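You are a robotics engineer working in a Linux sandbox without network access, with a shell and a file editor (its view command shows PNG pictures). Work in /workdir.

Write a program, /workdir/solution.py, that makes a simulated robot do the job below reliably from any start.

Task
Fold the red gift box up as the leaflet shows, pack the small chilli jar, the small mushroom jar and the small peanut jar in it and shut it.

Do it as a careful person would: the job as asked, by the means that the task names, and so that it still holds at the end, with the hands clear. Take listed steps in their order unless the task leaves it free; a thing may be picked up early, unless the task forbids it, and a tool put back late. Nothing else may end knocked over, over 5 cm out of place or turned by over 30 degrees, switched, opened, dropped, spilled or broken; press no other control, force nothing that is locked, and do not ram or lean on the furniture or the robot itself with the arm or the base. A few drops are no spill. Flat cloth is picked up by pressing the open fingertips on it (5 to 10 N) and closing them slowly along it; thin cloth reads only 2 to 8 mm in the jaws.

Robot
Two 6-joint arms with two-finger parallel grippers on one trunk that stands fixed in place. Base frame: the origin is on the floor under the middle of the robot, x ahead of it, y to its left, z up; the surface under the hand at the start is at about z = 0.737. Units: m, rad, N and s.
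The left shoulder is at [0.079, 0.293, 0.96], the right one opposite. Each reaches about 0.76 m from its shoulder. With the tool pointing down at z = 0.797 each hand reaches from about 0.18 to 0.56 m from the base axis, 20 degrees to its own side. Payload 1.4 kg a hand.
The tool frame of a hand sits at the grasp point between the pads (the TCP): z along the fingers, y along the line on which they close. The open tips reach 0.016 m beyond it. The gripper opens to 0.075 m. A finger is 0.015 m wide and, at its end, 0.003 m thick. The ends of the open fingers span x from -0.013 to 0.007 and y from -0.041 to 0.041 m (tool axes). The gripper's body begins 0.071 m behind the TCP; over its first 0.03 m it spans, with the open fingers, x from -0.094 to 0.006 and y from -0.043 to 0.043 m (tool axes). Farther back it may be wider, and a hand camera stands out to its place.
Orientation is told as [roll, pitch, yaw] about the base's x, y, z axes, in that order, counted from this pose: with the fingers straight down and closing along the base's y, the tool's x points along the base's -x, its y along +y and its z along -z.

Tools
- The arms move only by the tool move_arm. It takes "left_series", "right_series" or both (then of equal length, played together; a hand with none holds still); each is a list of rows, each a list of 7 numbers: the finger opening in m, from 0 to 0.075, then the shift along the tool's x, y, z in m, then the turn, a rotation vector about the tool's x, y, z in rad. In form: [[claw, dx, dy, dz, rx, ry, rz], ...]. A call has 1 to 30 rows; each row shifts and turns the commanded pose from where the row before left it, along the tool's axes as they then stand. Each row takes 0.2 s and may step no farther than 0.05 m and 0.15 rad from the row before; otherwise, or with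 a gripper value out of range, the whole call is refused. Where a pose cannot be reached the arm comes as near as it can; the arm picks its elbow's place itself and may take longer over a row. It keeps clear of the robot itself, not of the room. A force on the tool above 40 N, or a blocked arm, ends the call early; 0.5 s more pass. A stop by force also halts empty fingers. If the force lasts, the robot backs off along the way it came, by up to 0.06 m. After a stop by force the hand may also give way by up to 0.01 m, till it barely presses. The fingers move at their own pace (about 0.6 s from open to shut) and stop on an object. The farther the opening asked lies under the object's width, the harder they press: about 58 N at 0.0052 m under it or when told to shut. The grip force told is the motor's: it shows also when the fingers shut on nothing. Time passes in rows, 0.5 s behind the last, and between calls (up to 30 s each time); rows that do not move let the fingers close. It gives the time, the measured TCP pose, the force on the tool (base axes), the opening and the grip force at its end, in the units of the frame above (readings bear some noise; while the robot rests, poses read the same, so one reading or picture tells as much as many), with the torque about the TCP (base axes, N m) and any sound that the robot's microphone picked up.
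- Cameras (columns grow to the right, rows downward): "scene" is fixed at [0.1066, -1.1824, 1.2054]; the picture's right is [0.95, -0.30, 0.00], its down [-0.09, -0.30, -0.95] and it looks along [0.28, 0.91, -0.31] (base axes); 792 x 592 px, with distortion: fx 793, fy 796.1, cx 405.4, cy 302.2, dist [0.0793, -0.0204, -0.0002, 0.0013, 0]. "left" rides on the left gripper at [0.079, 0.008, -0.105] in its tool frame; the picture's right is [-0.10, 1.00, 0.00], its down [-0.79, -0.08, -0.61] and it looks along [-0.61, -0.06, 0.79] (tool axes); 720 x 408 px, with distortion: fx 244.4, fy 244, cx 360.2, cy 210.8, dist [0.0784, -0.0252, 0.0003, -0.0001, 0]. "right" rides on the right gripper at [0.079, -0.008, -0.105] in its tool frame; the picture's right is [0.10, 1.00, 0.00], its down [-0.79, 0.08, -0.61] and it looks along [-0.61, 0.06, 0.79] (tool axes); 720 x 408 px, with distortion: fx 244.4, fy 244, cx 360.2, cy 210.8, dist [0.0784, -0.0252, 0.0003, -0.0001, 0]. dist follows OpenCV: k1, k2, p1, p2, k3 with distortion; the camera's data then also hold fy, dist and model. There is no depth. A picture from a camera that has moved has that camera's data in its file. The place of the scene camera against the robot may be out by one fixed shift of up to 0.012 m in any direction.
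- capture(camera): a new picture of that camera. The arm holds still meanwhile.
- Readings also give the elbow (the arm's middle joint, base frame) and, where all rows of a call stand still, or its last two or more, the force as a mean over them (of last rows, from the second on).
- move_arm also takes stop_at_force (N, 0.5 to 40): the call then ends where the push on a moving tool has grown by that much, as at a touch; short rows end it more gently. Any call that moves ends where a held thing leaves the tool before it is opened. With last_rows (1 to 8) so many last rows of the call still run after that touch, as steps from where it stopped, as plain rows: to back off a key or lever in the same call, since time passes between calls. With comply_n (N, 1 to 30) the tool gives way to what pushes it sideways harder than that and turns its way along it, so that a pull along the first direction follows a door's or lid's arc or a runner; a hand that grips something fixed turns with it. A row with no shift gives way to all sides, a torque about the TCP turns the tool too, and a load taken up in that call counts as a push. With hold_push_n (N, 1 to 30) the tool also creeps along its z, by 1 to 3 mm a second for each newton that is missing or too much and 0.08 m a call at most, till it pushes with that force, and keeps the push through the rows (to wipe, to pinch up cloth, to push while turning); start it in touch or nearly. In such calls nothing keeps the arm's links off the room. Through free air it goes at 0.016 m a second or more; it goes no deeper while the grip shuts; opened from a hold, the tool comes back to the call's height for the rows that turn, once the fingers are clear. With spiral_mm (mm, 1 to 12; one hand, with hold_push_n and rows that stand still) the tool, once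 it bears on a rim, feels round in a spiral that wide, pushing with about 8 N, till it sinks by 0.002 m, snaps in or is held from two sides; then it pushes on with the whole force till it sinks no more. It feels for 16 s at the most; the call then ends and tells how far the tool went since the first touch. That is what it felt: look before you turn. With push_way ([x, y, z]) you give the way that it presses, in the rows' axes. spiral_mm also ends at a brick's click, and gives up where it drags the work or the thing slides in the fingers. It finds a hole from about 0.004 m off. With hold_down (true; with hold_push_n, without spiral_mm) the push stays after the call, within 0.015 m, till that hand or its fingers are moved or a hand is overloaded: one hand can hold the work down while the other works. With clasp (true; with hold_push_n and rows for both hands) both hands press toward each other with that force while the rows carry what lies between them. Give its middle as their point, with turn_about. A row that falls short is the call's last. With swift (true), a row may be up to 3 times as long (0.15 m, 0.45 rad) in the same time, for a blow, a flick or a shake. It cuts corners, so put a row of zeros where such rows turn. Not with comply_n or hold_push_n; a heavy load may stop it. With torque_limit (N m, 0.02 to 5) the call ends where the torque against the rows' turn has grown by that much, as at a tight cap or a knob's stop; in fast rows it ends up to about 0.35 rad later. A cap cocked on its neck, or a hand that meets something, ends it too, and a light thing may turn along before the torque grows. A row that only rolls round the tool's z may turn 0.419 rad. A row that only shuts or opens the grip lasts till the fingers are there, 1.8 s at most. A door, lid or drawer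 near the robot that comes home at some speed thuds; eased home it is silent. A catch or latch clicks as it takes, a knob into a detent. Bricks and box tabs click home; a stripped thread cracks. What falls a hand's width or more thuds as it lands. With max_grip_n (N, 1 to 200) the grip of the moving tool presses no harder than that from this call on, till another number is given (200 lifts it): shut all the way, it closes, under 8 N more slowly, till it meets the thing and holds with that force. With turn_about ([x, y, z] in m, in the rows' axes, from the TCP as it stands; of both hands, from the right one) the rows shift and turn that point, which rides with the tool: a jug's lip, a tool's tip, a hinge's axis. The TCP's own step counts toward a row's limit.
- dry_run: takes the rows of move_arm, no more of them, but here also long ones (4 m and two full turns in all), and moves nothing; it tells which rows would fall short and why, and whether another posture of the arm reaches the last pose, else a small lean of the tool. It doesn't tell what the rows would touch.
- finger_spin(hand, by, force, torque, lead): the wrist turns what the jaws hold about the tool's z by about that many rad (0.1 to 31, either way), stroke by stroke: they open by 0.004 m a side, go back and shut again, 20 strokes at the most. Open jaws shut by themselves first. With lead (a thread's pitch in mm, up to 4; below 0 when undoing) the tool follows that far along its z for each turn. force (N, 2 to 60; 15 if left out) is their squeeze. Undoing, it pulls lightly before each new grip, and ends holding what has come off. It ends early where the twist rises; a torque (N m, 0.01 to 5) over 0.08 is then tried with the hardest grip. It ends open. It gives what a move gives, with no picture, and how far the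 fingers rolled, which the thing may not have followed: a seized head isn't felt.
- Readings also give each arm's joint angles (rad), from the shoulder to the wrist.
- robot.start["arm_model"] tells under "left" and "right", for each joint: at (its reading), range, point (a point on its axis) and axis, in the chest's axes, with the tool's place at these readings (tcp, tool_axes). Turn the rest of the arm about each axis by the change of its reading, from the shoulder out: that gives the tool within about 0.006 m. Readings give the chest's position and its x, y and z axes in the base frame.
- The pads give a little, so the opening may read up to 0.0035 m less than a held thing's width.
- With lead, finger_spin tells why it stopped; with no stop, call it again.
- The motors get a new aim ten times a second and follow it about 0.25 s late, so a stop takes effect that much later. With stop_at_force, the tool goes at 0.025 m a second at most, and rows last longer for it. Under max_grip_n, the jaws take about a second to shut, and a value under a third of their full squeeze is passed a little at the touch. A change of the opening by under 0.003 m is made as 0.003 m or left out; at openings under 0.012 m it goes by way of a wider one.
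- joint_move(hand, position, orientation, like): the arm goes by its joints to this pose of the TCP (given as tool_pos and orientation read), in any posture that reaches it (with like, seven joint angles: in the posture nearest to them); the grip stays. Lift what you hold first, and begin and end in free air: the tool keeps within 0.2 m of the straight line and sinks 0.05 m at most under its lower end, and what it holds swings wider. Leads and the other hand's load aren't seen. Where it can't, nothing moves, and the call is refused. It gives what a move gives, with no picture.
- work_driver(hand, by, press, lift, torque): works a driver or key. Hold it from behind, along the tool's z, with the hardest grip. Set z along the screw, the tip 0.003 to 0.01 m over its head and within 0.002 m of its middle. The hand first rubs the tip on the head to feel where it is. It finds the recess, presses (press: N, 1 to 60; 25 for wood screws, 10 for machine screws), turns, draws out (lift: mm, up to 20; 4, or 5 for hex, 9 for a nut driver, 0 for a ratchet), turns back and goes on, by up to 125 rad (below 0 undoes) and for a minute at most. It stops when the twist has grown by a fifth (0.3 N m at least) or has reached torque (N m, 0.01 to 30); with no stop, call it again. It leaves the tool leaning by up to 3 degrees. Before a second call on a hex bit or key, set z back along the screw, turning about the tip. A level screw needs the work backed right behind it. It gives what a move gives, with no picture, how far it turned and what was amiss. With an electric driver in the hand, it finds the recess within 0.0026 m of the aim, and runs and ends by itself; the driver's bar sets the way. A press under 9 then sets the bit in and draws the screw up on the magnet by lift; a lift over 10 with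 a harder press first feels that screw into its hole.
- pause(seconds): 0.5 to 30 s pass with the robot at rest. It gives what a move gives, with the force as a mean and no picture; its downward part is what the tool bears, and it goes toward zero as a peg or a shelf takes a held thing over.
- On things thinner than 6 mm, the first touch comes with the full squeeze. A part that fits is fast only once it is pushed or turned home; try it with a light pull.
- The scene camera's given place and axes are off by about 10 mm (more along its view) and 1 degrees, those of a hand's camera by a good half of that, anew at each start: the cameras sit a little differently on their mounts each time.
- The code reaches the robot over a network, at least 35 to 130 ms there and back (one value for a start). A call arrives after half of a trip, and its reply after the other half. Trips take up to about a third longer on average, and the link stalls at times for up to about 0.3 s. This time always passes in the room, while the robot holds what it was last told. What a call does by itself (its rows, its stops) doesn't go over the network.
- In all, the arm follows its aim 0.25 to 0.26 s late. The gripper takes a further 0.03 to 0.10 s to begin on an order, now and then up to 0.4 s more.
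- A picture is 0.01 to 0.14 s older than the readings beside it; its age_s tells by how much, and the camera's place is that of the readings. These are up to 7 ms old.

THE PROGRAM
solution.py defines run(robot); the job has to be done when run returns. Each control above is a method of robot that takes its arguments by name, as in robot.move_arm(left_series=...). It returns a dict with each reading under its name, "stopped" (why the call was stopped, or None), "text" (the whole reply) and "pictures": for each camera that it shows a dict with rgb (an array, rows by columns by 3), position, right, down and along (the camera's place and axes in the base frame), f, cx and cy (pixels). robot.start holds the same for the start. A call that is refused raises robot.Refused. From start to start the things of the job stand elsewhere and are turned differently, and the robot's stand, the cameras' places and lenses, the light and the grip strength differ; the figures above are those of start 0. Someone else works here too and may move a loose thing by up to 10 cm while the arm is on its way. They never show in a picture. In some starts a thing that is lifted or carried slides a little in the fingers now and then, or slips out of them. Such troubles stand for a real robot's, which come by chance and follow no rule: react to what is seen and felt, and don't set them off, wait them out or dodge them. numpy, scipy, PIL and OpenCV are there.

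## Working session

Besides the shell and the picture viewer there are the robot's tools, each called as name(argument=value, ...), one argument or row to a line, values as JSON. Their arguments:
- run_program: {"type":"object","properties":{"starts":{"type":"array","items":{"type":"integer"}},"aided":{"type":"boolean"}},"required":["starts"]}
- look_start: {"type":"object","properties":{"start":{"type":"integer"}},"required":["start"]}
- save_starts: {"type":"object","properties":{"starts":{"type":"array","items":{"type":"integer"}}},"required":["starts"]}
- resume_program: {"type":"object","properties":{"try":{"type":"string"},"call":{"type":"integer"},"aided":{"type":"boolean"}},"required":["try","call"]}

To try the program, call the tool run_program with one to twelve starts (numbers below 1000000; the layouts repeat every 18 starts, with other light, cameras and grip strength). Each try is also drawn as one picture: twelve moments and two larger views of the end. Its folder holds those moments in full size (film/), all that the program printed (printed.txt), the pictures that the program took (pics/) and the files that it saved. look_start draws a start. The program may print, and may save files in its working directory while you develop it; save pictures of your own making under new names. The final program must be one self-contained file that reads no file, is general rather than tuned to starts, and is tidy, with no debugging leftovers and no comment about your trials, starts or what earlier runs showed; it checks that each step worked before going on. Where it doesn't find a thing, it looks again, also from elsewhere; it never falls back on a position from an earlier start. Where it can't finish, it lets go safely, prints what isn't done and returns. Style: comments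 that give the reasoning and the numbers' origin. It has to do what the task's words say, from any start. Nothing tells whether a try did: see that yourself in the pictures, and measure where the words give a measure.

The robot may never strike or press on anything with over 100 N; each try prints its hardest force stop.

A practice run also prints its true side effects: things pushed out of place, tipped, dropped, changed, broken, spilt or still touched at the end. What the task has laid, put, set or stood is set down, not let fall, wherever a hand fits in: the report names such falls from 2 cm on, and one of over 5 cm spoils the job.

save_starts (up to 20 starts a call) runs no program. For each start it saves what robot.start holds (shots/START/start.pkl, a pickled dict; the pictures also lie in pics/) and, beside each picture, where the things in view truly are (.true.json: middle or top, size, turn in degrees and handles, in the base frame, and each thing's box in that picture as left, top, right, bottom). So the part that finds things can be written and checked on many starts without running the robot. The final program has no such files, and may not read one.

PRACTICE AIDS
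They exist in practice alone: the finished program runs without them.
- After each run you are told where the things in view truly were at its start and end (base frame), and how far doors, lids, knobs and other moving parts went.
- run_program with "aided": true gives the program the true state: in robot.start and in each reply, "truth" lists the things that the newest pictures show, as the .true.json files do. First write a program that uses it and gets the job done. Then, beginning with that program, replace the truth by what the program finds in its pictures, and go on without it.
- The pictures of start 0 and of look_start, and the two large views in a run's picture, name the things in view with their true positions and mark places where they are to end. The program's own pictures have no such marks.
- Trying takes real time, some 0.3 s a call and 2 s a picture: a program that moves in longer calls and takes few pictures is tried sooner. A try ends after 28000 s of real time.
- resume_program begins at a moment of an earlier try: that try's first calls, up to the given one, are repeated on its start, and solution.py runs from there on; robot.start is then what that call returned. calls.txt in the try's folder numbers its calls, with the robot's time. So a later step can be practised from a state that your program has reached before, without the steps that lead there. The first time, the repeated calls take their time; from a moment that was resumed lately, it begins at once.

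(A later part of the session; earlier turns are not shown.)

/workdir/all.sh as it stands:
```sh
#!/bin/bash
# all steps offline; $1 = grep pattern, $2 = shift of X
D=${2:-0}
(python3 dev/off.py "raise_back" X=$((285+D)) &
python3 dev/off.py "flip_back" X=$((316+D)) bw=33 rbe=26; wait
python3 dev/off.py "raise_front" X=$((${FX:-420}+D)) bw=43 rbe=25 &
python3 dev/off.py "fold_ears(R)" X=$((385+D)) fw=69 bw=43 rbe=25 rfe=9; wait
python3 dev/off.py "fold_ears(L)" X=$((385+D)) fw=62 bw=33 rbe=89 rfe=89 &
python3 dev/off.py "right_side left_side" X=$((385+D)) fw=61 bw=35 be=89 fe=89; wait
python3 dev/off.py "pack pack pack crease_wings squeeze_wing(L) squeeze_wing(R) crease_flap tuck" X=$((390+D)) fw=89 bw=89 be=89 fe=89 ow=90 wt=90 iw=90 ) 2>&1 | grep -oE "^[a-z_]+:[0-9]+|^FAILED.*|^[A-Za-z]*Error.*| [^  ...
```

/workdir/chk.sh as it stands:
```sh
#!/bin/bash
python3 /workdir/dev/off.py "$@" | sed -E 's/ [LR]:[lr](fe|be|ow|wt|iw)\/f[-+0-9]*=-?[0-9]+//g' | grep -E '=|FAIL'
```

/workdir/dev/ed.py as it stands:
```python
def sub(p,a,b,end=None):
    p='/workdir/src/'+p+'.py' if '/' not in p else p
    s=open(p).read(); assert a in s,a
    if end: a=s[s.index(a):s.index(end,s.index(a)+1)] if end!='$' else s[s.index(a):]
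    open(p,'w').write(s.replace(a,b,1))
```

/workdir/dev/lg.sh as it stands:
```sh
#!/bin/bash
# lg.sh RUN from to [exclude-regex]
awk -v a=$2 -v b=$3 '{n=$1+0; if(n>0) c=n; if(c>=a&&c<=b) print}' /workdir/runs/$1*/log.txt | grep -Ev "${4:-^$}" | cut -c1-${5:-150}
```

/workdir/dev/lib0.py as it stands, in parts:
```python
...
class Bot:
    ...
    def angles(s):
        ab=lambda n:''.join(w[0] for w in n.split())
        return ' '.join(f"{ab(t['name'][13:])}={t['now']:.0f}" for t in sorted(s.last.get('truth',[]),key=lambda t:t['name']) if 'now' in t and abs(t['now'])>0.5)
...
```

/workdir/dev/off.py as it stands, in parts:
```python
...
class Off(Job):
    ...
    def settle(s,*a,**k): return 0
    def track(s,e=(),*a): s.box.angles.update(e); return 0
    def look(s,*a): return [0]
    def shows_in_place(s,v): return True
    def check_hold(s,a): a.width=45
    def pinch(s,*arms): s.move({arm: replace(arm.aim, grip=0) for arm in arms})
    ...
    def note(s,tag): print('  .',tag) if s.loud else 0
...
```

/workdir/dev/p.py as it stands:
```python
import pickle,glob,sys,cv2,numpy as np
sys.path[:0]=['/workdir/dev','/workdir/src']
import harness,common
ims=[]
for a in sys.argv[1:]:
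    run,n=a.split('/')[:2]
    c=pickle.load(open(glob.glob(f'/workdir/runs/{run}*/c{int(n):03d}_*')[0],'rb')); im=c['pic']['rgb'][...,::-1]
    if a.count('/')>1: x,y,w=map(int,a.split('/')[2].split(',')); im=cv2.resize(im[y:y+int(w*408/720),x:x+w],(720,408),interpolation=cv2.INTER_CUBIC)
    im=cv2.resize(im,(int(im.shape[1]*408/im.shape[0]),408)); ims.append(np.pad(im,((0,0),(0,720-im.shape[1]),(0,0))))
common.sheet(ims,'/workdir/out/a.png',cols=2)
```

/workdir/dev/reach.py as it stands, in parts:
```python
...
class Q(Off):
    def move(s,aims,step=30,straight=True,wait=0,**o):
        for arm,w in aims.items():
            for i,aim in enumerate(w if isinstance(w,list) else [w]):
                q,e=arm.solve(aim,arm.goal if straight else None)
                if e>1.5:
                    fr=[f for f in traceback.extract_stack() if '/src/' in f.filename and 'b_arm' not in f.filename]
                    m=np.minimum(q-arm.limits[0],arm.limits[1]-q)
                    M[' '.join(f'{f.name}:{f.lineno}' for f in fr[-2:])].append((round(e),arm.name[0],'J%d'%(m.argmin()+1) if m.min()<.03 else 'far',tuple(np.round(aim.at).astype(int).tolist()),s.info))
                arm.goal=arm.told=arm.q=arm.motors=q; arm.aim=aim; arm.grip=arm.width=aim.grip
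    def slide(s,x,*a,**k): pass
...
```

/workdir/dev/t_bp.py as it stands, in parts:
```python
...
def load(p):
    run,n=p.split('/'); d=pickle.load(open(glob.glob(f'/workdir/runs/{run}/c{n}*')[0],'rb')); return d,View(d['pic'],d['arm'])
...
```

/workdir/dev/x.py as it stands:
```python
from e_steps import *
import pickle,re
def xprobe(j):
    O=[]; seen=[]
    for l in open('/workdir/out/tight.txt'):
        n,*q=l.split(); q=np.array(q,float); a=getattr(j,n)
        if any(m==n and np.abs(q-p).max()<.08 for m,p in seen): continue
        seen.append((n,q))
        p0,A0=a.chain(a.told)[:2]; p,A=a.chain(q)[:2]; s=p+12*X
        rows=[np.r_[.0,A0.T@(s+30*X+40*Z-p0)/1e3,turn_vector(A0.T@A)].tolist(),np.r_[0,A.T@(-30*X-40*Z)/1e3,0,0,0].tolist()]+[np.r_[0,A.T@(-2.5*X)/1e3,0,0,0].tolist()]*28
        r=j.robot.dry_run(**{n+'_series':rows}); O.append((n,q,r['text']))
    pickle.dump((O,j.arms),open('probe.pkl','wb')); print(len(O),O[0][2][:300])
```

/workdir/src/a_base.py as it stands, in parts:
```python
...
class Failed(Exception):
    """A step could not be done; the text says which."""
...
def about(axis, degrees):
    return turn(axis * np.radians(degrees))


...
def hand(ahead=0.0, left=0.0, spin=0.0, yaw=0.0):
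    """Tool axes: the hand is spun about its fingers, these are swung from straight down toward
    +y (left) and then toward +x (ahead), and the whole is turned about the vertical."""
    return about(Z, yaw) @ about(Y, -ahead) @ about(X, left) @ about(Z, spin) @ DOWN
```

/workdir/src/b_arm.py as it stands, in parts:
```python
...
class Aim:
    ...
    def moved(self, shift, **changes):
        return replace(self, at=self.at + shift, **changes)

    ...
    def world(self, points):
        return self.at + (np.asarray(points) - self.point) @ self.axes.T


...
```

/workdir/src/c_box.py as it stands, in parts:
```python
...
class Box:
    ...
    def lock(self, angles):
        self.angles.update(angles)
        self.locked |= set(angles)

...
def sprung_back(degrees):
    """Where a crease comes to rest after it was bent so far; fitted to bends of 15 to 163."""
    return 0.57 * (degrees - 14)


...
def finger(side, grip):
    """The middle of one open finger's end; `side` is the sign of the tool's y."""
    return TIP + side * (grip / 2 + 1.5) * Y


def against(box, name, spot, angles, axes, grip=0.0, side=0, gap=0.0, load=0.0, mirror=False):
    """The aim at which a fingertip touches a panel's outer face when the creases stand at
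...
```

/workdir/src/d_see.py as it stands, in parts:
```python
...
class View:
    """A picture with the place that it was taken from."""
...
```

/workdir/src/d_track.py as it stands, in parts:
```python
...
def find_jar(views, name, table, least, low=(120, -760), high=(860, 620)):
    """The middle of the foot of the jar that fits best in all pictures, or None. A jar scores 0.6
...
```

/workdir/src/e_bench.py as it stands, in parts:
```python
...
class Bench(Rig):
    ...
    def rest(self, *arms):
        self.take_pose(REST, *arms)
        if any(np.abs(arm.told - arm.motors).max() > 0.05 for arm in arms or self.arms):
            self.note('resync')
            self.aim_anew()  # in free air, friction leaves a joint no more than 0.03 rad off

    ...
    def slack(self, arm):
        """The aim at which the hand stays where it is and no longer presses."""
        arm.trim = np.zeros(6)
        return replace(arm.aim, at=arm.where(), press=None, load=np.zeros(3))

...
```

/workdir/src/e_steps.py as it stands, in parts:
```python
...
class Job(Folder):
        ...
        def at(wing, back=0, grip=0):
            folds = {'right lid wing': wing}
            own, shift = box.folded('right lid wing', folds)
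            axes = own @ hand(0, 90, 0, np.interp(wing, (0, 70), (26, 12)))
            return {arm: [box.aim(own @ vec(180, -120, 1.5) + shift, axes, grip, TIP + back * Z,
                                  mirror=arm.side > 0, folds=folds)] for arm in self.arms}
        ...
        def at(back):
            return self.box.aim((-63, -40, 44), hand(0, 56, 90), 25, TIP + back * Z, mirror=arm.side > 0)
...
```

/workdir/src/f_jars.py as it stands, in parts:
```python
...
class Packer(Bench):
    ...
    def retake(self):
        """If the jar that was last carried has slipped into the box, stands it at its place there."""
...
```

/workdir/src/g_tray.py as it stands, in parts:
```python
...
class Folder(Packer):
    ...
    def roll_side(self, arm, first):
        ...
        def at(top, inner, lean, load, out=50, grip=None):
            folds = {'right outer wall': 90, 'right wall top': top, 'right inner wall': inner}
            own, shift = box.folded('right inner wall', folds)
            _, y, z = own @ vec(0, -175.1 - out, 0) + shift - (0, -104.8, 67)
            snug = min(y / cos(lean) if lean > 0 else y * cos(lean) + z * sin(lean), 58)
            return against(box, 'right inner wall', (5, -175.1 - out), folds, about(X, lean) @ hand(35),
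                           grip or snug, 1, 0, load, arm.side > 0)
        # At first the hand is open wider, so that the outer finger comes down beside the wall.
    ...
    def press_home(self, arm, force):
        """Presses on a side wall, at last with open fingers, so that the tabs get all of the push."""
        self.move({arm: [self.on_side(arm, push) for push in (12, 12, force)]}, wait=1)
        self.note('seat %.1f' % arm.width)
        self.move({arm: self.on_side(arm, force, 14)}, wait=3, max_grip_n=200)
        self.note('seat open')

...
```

View /workdir/out/a.png

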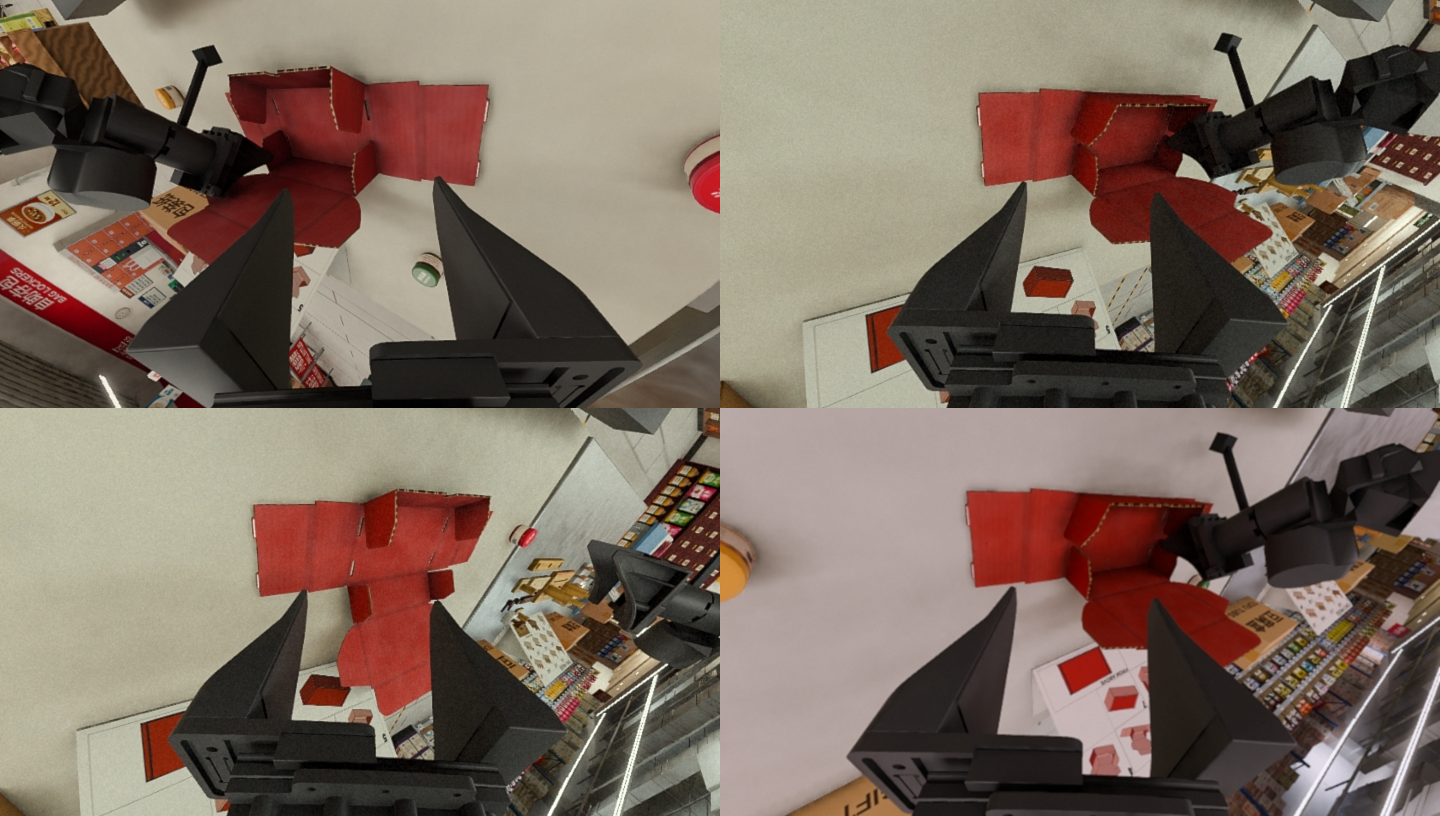

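```bash
cd /workdir && cat dev/t_1.py dev/t_trk.py | cut -c1-250; dev/lg.sh 093_start31 470 559 'wing 1\|wing 7' 140 | grep -E "track|=="; python3 dev/p.py 093_start31/558 093_start31/559
```

```text
import sys; sys.path.insert(0,'/workdir/dev')
from t_trk import *
for f in files(*sys.argv[1:]):
    d=load(f)
    for wide in (0,1):
        b=deepcopy(d['box']); r=Fit(d['views'],b,d['loose']).run(wide)
        print(d['name'],wide,round(r,3),b.origin-d['box'].origin,round(b.yaw-d['box'].yaw,1),{ab(n):round(a) for n,a in b.angles.items() if a})
import sys,glob; sys.path.insert(0,'/workdir/dev')
from harness import *
def load(f):
    d=pickle.load(open(f,'rb')); run=f.rsplit('/',1)[0]; d['all']=[]
    for n in d['n']:
        c=pickle.load(open(glob.glob(f'{run}/c{n:03d}_*')[0],'rb')); v=View(c['pic'],c['arm']); d['all'].append(v)
    d['views']=[v for v in d['all'] if v.arm.name in d['arms']]; d['name']=f.split('/')[-2].replace('_start','_')+'/'+f.split('/')[-1][1:-4]
    return d
def overlay(v,box,col=(255,255,0),im=None,z=1):
    im=cv2.resize(v.rgb[...,::-1],None,fx=z,fy=z,interpolation=cv2.INTER_CUBIC) if im is None else im
    for (A,sh),shape in zip(box.frames().values(),SHAPES):
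        c=np.vstack([shape,shape[:1]]); e=np.vstack([np.linspace(a,b,8) for a,b in zip(c[:-1],c[1:])]); p,w=v.project(box.world(np.c_[e,np.full(len(e),1.5)]@A.T+sh))
        if w.sum()>1: cv2.polylines(im,[np.round(((p[w]+.5)*z-.5)*16).astype(np.int32)],False,col,1,cv2.LINE_AA,4)
    return im
def fit_box(v,b,l,wide=False): return Fit(v,b,l).run(wide)
def files(*pats): return sorted(sum([glob.glob('/workdir/runs/%s*/t%s.pkl'%tuple((p+'/*').split('/')[:2])) for p in pats],[]))
if __name__=='__main__':
    ims=[]
    for f in files(*sys.argv[2:]):
        d=load(f); ims+=[overlay(v,d[sys.argv[1]]) if sys.argv[1]!='raw' else v.rgb[...,::-1] for v in d['views']]
    common.sheet(ims,'/workdir/out/a.png',cols=2)
483 track (392,1,-0) e(1.5,-0.5,0.2) l=3 2.6s
483 == bend the wings t=1202/679
494 track (404,-1,1) e(0.0,-0.8,0.2) l=6 llw=40/47 rlw=43/49 1.4s
494 == fold the left wing in t=1255/705 llw=47 rlw=49 box(0,1,0,-0,0)
501 track (407,-1,1) e(2.4,-1.7,0.6) l=6/4 llw=40 rlw=47/49 0.4s
515 track (406,1,1) e(1.3,0.7,0.7) l=4 rlw=45/49 0.7s
515 == fold the right wing in t=1331/736 bw=91 l=3 llw=92 box(-1,-1,0,-1,0)
522 track (407,2,0) e(2.4,2.0,-0.8) l=4/3 rlw=44 1.5s
536 track (406,1,2) e(1.5,0.9,0.0) l=3 0.6s
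536 == fold the flap t=1406/771 l=2 rlw=92
543 track (407,-0,2) e(1.5,1.1,-0.6) l=3/2 1.4s
559 track (404,-1,3) e(1.6,1.4,0.6) l=0 f=11 3.3s
559 == fold the flap t=1510/812 bw=89 l=-5 f=50 box(-2,-1,0,-1,0)
```

View /workdir/out/a.png

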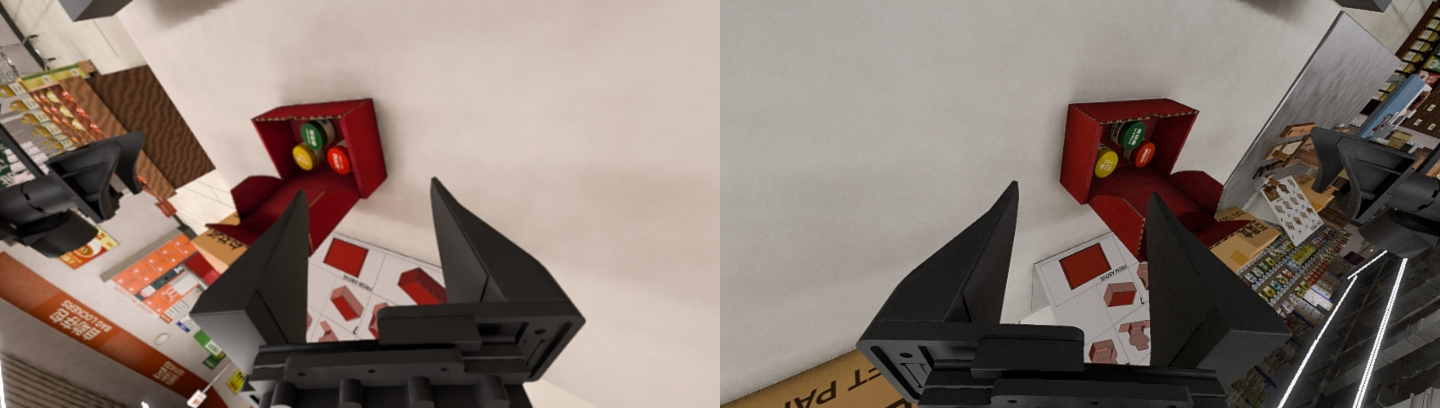

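```bash
cd /workdir && dev/lg.sh 093_start19 505 630 '^$' 140; dev/lg.sh 093_start19 10 75 '^$' 140 | grep -E "jars|fail"; ls runs/093_start19/ | grep -E '^c(5[23]|60)' | tr '\n' ' '; sed -n 527,545p runs/093_start19/calls.txt | tr '\n' ';'
```

```text
508 track (392,10,-4) e(1.5,0.2,-0.8) fw=88/89 bw=88/89 l=4/3 rlw=-3/-1 0.5s
514 track (392,10,-4) e(1.1,0.2,-0.1) l=2 rlw=-3/-1 0.6s
514 == pack the jars t=1257/694 low=90 lwt=92 liw=87 box(-1,-0,0,0,0)
517 jar seen [-1.1 -0.2  0. ] Re(0,1,1)F(1,-0,-2)
520 jar 44.9 Re(2,-1,1)F(1,-0,-2)
526 fail the hand has no jar pack:152 stow:41 stow:156 set_down:104 Le(-2,0,-1)F(0,0,1) Re(-0,1,-1)F(1,-0,-1)
535 track (392,11,-4) e(0.6,0.3,-0.1) l=3/3 rlw=-2/-1 0.7s
560 fail the hand has no jar pack:152 stow:41 stow:156 set_down:104 Le(-2,2,-2)F(1,-1,-1) Re(-0,0,-0)F(0,-0,-0) box(12,-3,0,4,0)
568 track (403,6,0) e(0.1,-0.8,0.1) l=3/2 rlw=-3/-1 0.8s
593 fail the hand has no jar pack:152 stow:41 stow:156 set_down:104 Le(-2,2,-1)F(1,-1,-2) Re(-1,-2,-1)F(1,1,-1) box(1,-0,0,0,0)
601 track (404,4,1) e(0.0,-1.8,-0.4) l=3/3 rlw=-3/-1 0.7s
Failed('the peanut jar was not found') [('work', 224), ('recover', 119), ('recover', 208), ('seek_jars', 61), ('seek_jars', 44)]
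626 fail Le(-0,0,-1)F(0,-0,-0) Re(-1,-2,-1)F(1,1,-1) box(0,2,0,1,0)
jars c(375,354)e(2,1) m(731,125)e(1,-1) p(440,-329)e(-1,0)
15 == move the jars aside t=57/11
29 == move the jars aside t=87/45
45 == move the jars aside t=108/65
45 fail the mushroom jar cannot be moved out of the way clear_table:134 park:131 Le(2,1,-3)F(-2,-2,4) Re(1,-2,-1)F(-1,0,2)
jars c(385,405)e(4,1) m(730,124)e(0,-2) p(384,-403)e(-1,0)
62 == move the jars aside t=142/91 box(2,2,0,0,0)
c527_scene_pack-jars.pkl c534_left_pack-jars.pkl c535_right_pack-jars.pkl c538_right_pack-jars.pkl c600_left_pack-jars.pkl c601_right_pack-jars.pkl c604_right_pack-jars.pkl c607_left_pack-jars.pkl c608_right_pack-jars.pkl 527 711.4 s capture;528 712.2 s joint_move;529 713.0 s joint_move;530 714.4 s move_arm;531 716.0 s move_arm;532 717.4 s move_arm;533 720.2 s move_arm;534 720.3 s capture;535 720.4 s capture;536 724.9 s move_arm;537 725.9 s move_arm;538 725.9 s capture;539 729.8 s move_arm;540 731.7 s move_arm;541 731.8 s capture;542 731.9 s capture;543 733.5 s move_arm;544 733.6 s capture;545 733.7 s capture;
```

```bash
cd /workdir && python3 dev/p.py 093_start19/538 093_start19/604 && python3 - <<'E'
import sys,pickle; sys.path.insert(0,'/workdir/dev')
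from harness import *
for n in (538,604):
    c=pickle.load(open(f'/workdir/runs/093_start19/c{n}_right_pack-jars.pkl','rb')); v=View(c['pic'],c['arm']); b=c['box']
    for name in LID_COLOURS:
        p=find_jar([v],name,b.origin[2]+3,-1,b.origin[:2]-(42,78),b.origin[:2]+(43,79)); print(n,name,b.own(p),round(find_jar.score.max(),2))
E
```

```text
538 chilli [-36.3 -80.5   3. ] 0.22
538 mushroom [-31.2 -78.6   3. ] 0.18
538 peanut [  3.1 -50.2   3. ] 0.5
604 chilli [-39.8 -46.1   3. ] 0.16
604 mushroom [-36.5 -75.4   3. ] 0.14
604 peanut [  0.8 -52.6   3. ] 0.48
```

View /workdir/out/a.png

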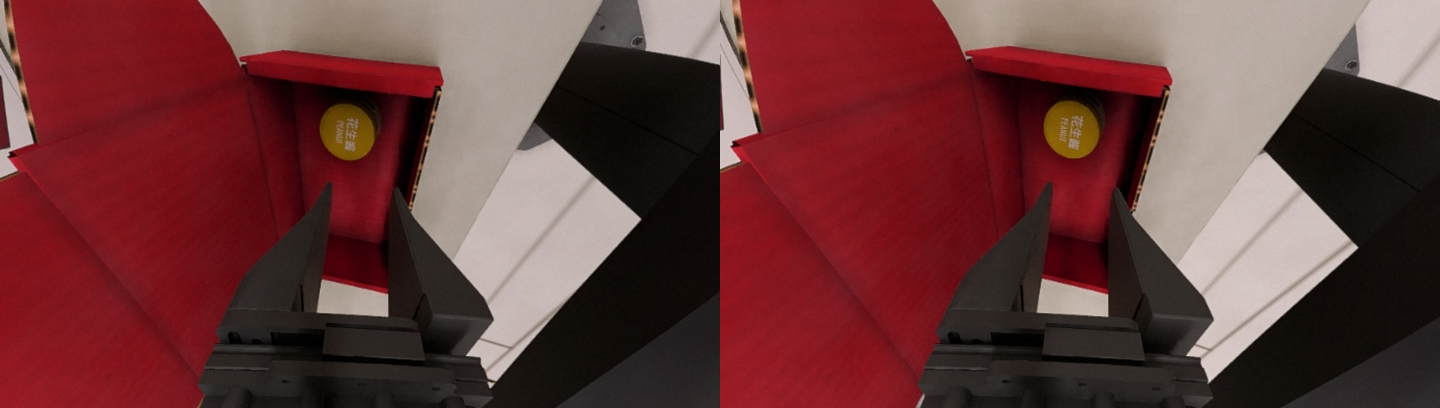

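```bash
cd /workdir && python3 - <<'E'
import sys; sys.path.insert(0,'dev')
from ed import sub
sub('b_arm','self.limits[0, 2] = 0.45','self.limits[0, 2] = 0.35')
sub('f_jars','(30, 40, 50, 15)','(30, 40, 50, 15, 54)')
sub('f_jars','''        box, arm = self.box, self.right
        self.hop({arm: box.aim((-25''','''        box, (spot, pitch, _) = self.box, BERTHS[len(self.jars) - 1]
        arm = self.left if spot[1] > 0 else self.right
        beside, above = (box.aim((-28, y, 110), hand(12, 0, 90), 35, mirror=arm.side > 0) for y in (-230, -40))
        self.fly({arm: beside})
        self.fly({arm: above}, True)
        # In the shade of the walls the label is dark, which halves a jar's score.
        place = find_jar(self.look(arm), self.carried, box.origin[2] + CARD, 0.3,
                         box.origin[:2] - (42, 78), box.origin[:2] + (43, 79))
        self.fly({arm: beside}, True)
        self.rest()
        if place is None:
            return False
''','        pitch = min(pitch')
# gentler touch-down
sub('e_bench','''        self.move({arm: aim.moved(3 * Z) for arm, aim in aims.items()})''','''        self.move({arm: aim.moved(3 * Z) for arm, aim in aims.items()}, 14)''')
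sub('e_bench','''        if not all(1.0 < arm.width < 5.0 for arm in arms):
            raise Failed('the fingers missed the card')
''','''        self.check_pinch(*arms)

    def check_pinch(self, *arms):
        if not all(1.0 < arm.width < 5.0 for arm in arms):
            raise Failed('the fingers have no card')
''')
# pry
sub('g_tray','def pry(self, arm, name, spot, angle):','def pry(self, arm, name, spot, angle, lean=0):')
sub('g_tray','''takes it along by friction, as long as it moves slowly."""''','''takes it along by friction, as long as it moves slowly. Toward the end the hand
        leans ahead by `lean`, which takes its body away from an upright lid."""''')
sub('g_tray','''            return box.aim(foot + (length + out) * way + up * Z, hand(0, 9, -2.5), 60, finger(-1, 60),''','''            axes = about(X, 9) @ hand(np.interp(degrees + up, (10, 50), (0, lean)), 0, -2.5)
            return box.aim(foot + (length + out) * way + up * Z, axes, 60, finger(-1, 60),''')
sub('g_tray',"(-38, -242.5), 68)","(-38, -242.5), 68, 15)")
sub('g_tray','''        for _ in range(3):
            self.settle(arm)
            self.note('drawn')''','''        for _ in range(3):
            self.settle(arm, most=3)
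            self.note('drawn')
            self.track({'back wall': 87}, self.left)
            if box.angles['back wall'] > 83.5:
                return
            self.move({arm: arm.aim.moved(at(87).at - at(max(box.angles['back wall'], 75)).at)}, 5)
        raise Failed('the back wall does not stand upright')

''','    def draw_front')
sub('g_tray','''        self.move({self.right: replace(self.right.aim, grip=35)}, wait=2)
''','''        self.open_up(self.right, 25)
''')
sub('g_tray',"""        if min(box.angles['front wall'], box.angles['back wall']) < 83:""","""        if min(box.angles['front wall'], box.angles['back wall']) < 75:""")
sub('g_tray','''        self.move({arm: self.slack(arm)})
        self.move({arm: replace(arm.aim, grip=grip)}, wait=2)
''','''        self.open_up(arm, grip)
''')
sub('e_steps','''        self.move({arm: self.slack(arm)})
        self.move({arm: replace(arm.aim, grip=25)}, wait=2)
''','''        self.open_up(arm, 25)
''')
sub('f_jars','''        goal = self.slack(arm)
        self.move({arm: goal})
        self.move({arm: replace(goal, grip=arm.width + 10)}, wait=2)
''','''        self.open_up(arm, arm.width + 10)
''')
sub('g_tray','''            self.move({self.right: replace(self.right.aim, grip=30)}, wait=2)
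''','''            self.open_up(self.right, 30)
''')
sub('e_bench','''    def let_up(self''','''    def open_up(self, arm, grip):
        """Opens the fingers once the joints are slack, so that the hand does not spring away."""
        self.move({arm: self.slack(arm)})
        self.move({arm: replace(arm.aim, grip=grip)}, wait=2)

    def let_up(self''')
sub('g_tray','''            self.press_home(arm, force)
''','''            if not 6 < arm.width < 20:  # wall, ear and inner wall read 9 mm together
                raise Failed(f'the {arm.name} wall is not between the fingers')
            self.press_home(arm, force)
''')
# lid parts go by the crease law
sub('e_steps','''        self.note('wing')
        self.move(at(48))''','''        self.note('wing')
        self.check_pinch(*self.arms)
        self.move(at(48))''')
sub('e_steps','''            box.locked.add(arm.name + ' lid wing')''','''            box.lock({arm.name + ' lid wing': 91.0})''')
sub('e_steps','''        self.note('flap')
''','''        self.note('flap')
        self.check_pinch(arm)
''')
sub('e_steps','''        self.track({'flap': 49, 'lid': -2})''','''        # The cameras see the flap edge on now; the crease's law tells its angle better.
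        box.lock({'flap': sprung_back(101)})
        box.angles['lid'] = -5
        self.track()''')
sub('e_steps',"""lid_now, flap_now = box.angles['lid'], box.angles['flap']""","""lid_now, flap_now = box.angles['lid'], sprung_back(self.bent['flap'])""")
sub('e_steps',"""        self.track({'lid': 45, 'flap': 80}, self.left)""","""        box.locked.discard('flap')
        self.track({'lid': 41, 'flap': 86}, self.left)""")
sub('e_steps',"""(min(angles['left lid wing'], angles['right lid wing']) < 30, 'bend""","""(self.bent['left lid wing'] < 90, 'bend""")
sub('e_steps',"""(angles['flap'] < 30 and angles['lid'] < 25, 'fold""","""('flap' not in locked and self.bent['lid'] < 40, 'fold""")
E
sed -i 's/    def check_hold(s,a): a.width=45/    def check_hold(s,a): a.width=45\n    def check_pinch(s,*a): pass/; s/arm.grip=arm.width=aim.grip$/arm.grip=aim.grip; arm.width=aim.grip or 9/' dev/off.py dev/reach.py; ./chk.sh "_draw_back _draw_front set(bw=89) fold_side(R) left_side" X=385 fw=61 bw=35 be=89 fe=89 l=7 far=10 | grep -E ":(l|f|.lw)/|FAIL"
```

```text
pry:53 {'rwt': 34} R:rlw/f+78=7
roll_side:320 {'row': 90, 'rwt': 60, 'riw': 10} R:f/f+66=3
roll_side:320 {'row': 90, 'rwt': 88, 'riw': 12} R:l/f+65=5 R:f/f+66=5 R:rlw/f+67=8
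roll_side:320 {'row': 90, 'rwt': 88, 'riw': 12} R:l/f+66=7 R:f/f+73=8
roll_side:320 {'row': 90, 'rwt': 94, 'riw': 52} R:l/f+67=9 R:rlw/f-65=9
roll_side:324 {'row': 90, 'rwt': 72, 'riw': 106} R:fw/f+78=9 R:l/f-65=10
seat_side:337  R:l/f65=9
pry:53 {'lwt': 34} L:llw/f-78=7
roll_side:320 {'low': 90, 'lwt': 60, 'liw': 10} L:f/f-65=3
roll_side:320 {'low': 90, 'lwt': 88, 'liw': 12} L:l/f-65=5 L:f/f-65=5 L:llw/f-67=8
roll_side:320 {'low': 90, 'lwt': 88, 'liw': 12} L:l/f-65=6 L:f/f-73=8
roll_side:320 {'low': 90, 'lwt': 92, 'liw': 35} L:l/f-65=7 L:llw/f+65=9
roll_side:320 {'low': 90, 'lwt': 94, 'liw': 52} L:l/f-67=9
```

```bash
cd /workdir && python3 - <<'E'
import sys; sys.path.insert(0,'dev')
from ed import sub
sub('g_tray','''            return against(box, 'right inner wall', (5, -175.1 - out), folds, about(X, lean) @ hand(35),
                           grip or snug, 1, 0, load, arm.side > 0)''','''            axes = about(X, lean) @ hand(np.interp(inner, (12, 64), (39, 35)))  # between lid and front wall
            return against(box, 'right inner wall', (5, -175.1 - out), folds, axes, grip or snug, 1, 0, load,
                           arm.side > 0)''')
from off import *
import f_jars
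j=Off(390,dict(fw=89,bw=89,be=89,fe=89,ow=90,wt=90,iw=90,l=6)); j.carried='chilli'; f_jars.find_jar=lambda *a:j.box.world((10,-50,3)); j.retake(); j.carried='peanut';f_jars.find_jar=lambda *a:j.box.world((0,50,3)); j.retake()
E
./all.sh "LEAF|plat|:J" | cut -c1-100 | head -20
```

```text
retake:177  R:f/f-68=5 R:l/f-66=2 R:rlw/f-65=1 R:rwt/f-26=4 R:riw/f-27=4
retake:177  R:rwt/f-63=-7 R:riw/f-63=-7 R:rlw/f-66=2 R:row/f-67=-2 R:rfe/f-59=-2
retake:178  R:l/f66=4
set_down:105  R:l/f65=-8 R:rlw/rail=-1 R:f/rail=3
set_down:105  R:rlw/rail=-0
set_down:106  R:l/f64=-5
set_down:109  R:l/f-65=-6 R:rfe/f-54=5 R:row/f-69=3 R:rwt/f-65=-4 R:riw/f-65=-4 R:rlw/f-65=-5
stow:156  R:l/f-66=-5 R:row/f-60=5 R:rwt/f-59=-2 R:riw/f-59=-2 R:f/f-66=-2
retake:177  L:lwt/f+25=5 L:liw/f+25=5
retake:177  L:lwt/f+63=-7 L:liw/f+62=-7 L:lfe/f+60=-2 L:low/f+66=-1
set_down:105  L:l/f69=-11 L:llw/rail=-1 L:f/rail=2
set_down:105  L:llw/rail=-0
set_down:106  L:l/f67=-9
set_down:109  L:low/f+67=3 L:lwt/f+65=-3 L:liw/f+64=-3 L:llw/f+69=-8
stow:156  L:lwt/f+57=-1 L:liw/f+57=-1 L:f/f+70=-5
lift_by_ear:84 R:plat/fore=24
raise_back:96 R:plat/fore=36
lift_by_ear:78 R:plat/cam=38
lift_by_ear:78 R:plat/cam=30
lift_by_ear:84 R:plat/cam=32
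flip_front:163 L:plat/fore=36
fold_ears:210 LEAF/flap=10
draw_front:255 L:plat/cam=27
draw_front:268 L:plat/cam=37
press_home:352 R:plat/cam=35
press_home:352 L:plat/cam=35
press_home:352 R:plat/cam=30
pick:66 R:plat/cam=36
pick:74 R:plat/cam=40
pick:74 L:LEAF/tip=3
pick:74 L:LEAF/tip=-29
pick:76 L:LEAF/tip=-21
carry:92 L:LEAF/tip=-17
pick:74 L:LEAF/fin=-4
pick:74 L:LEAF/fin=-30
```

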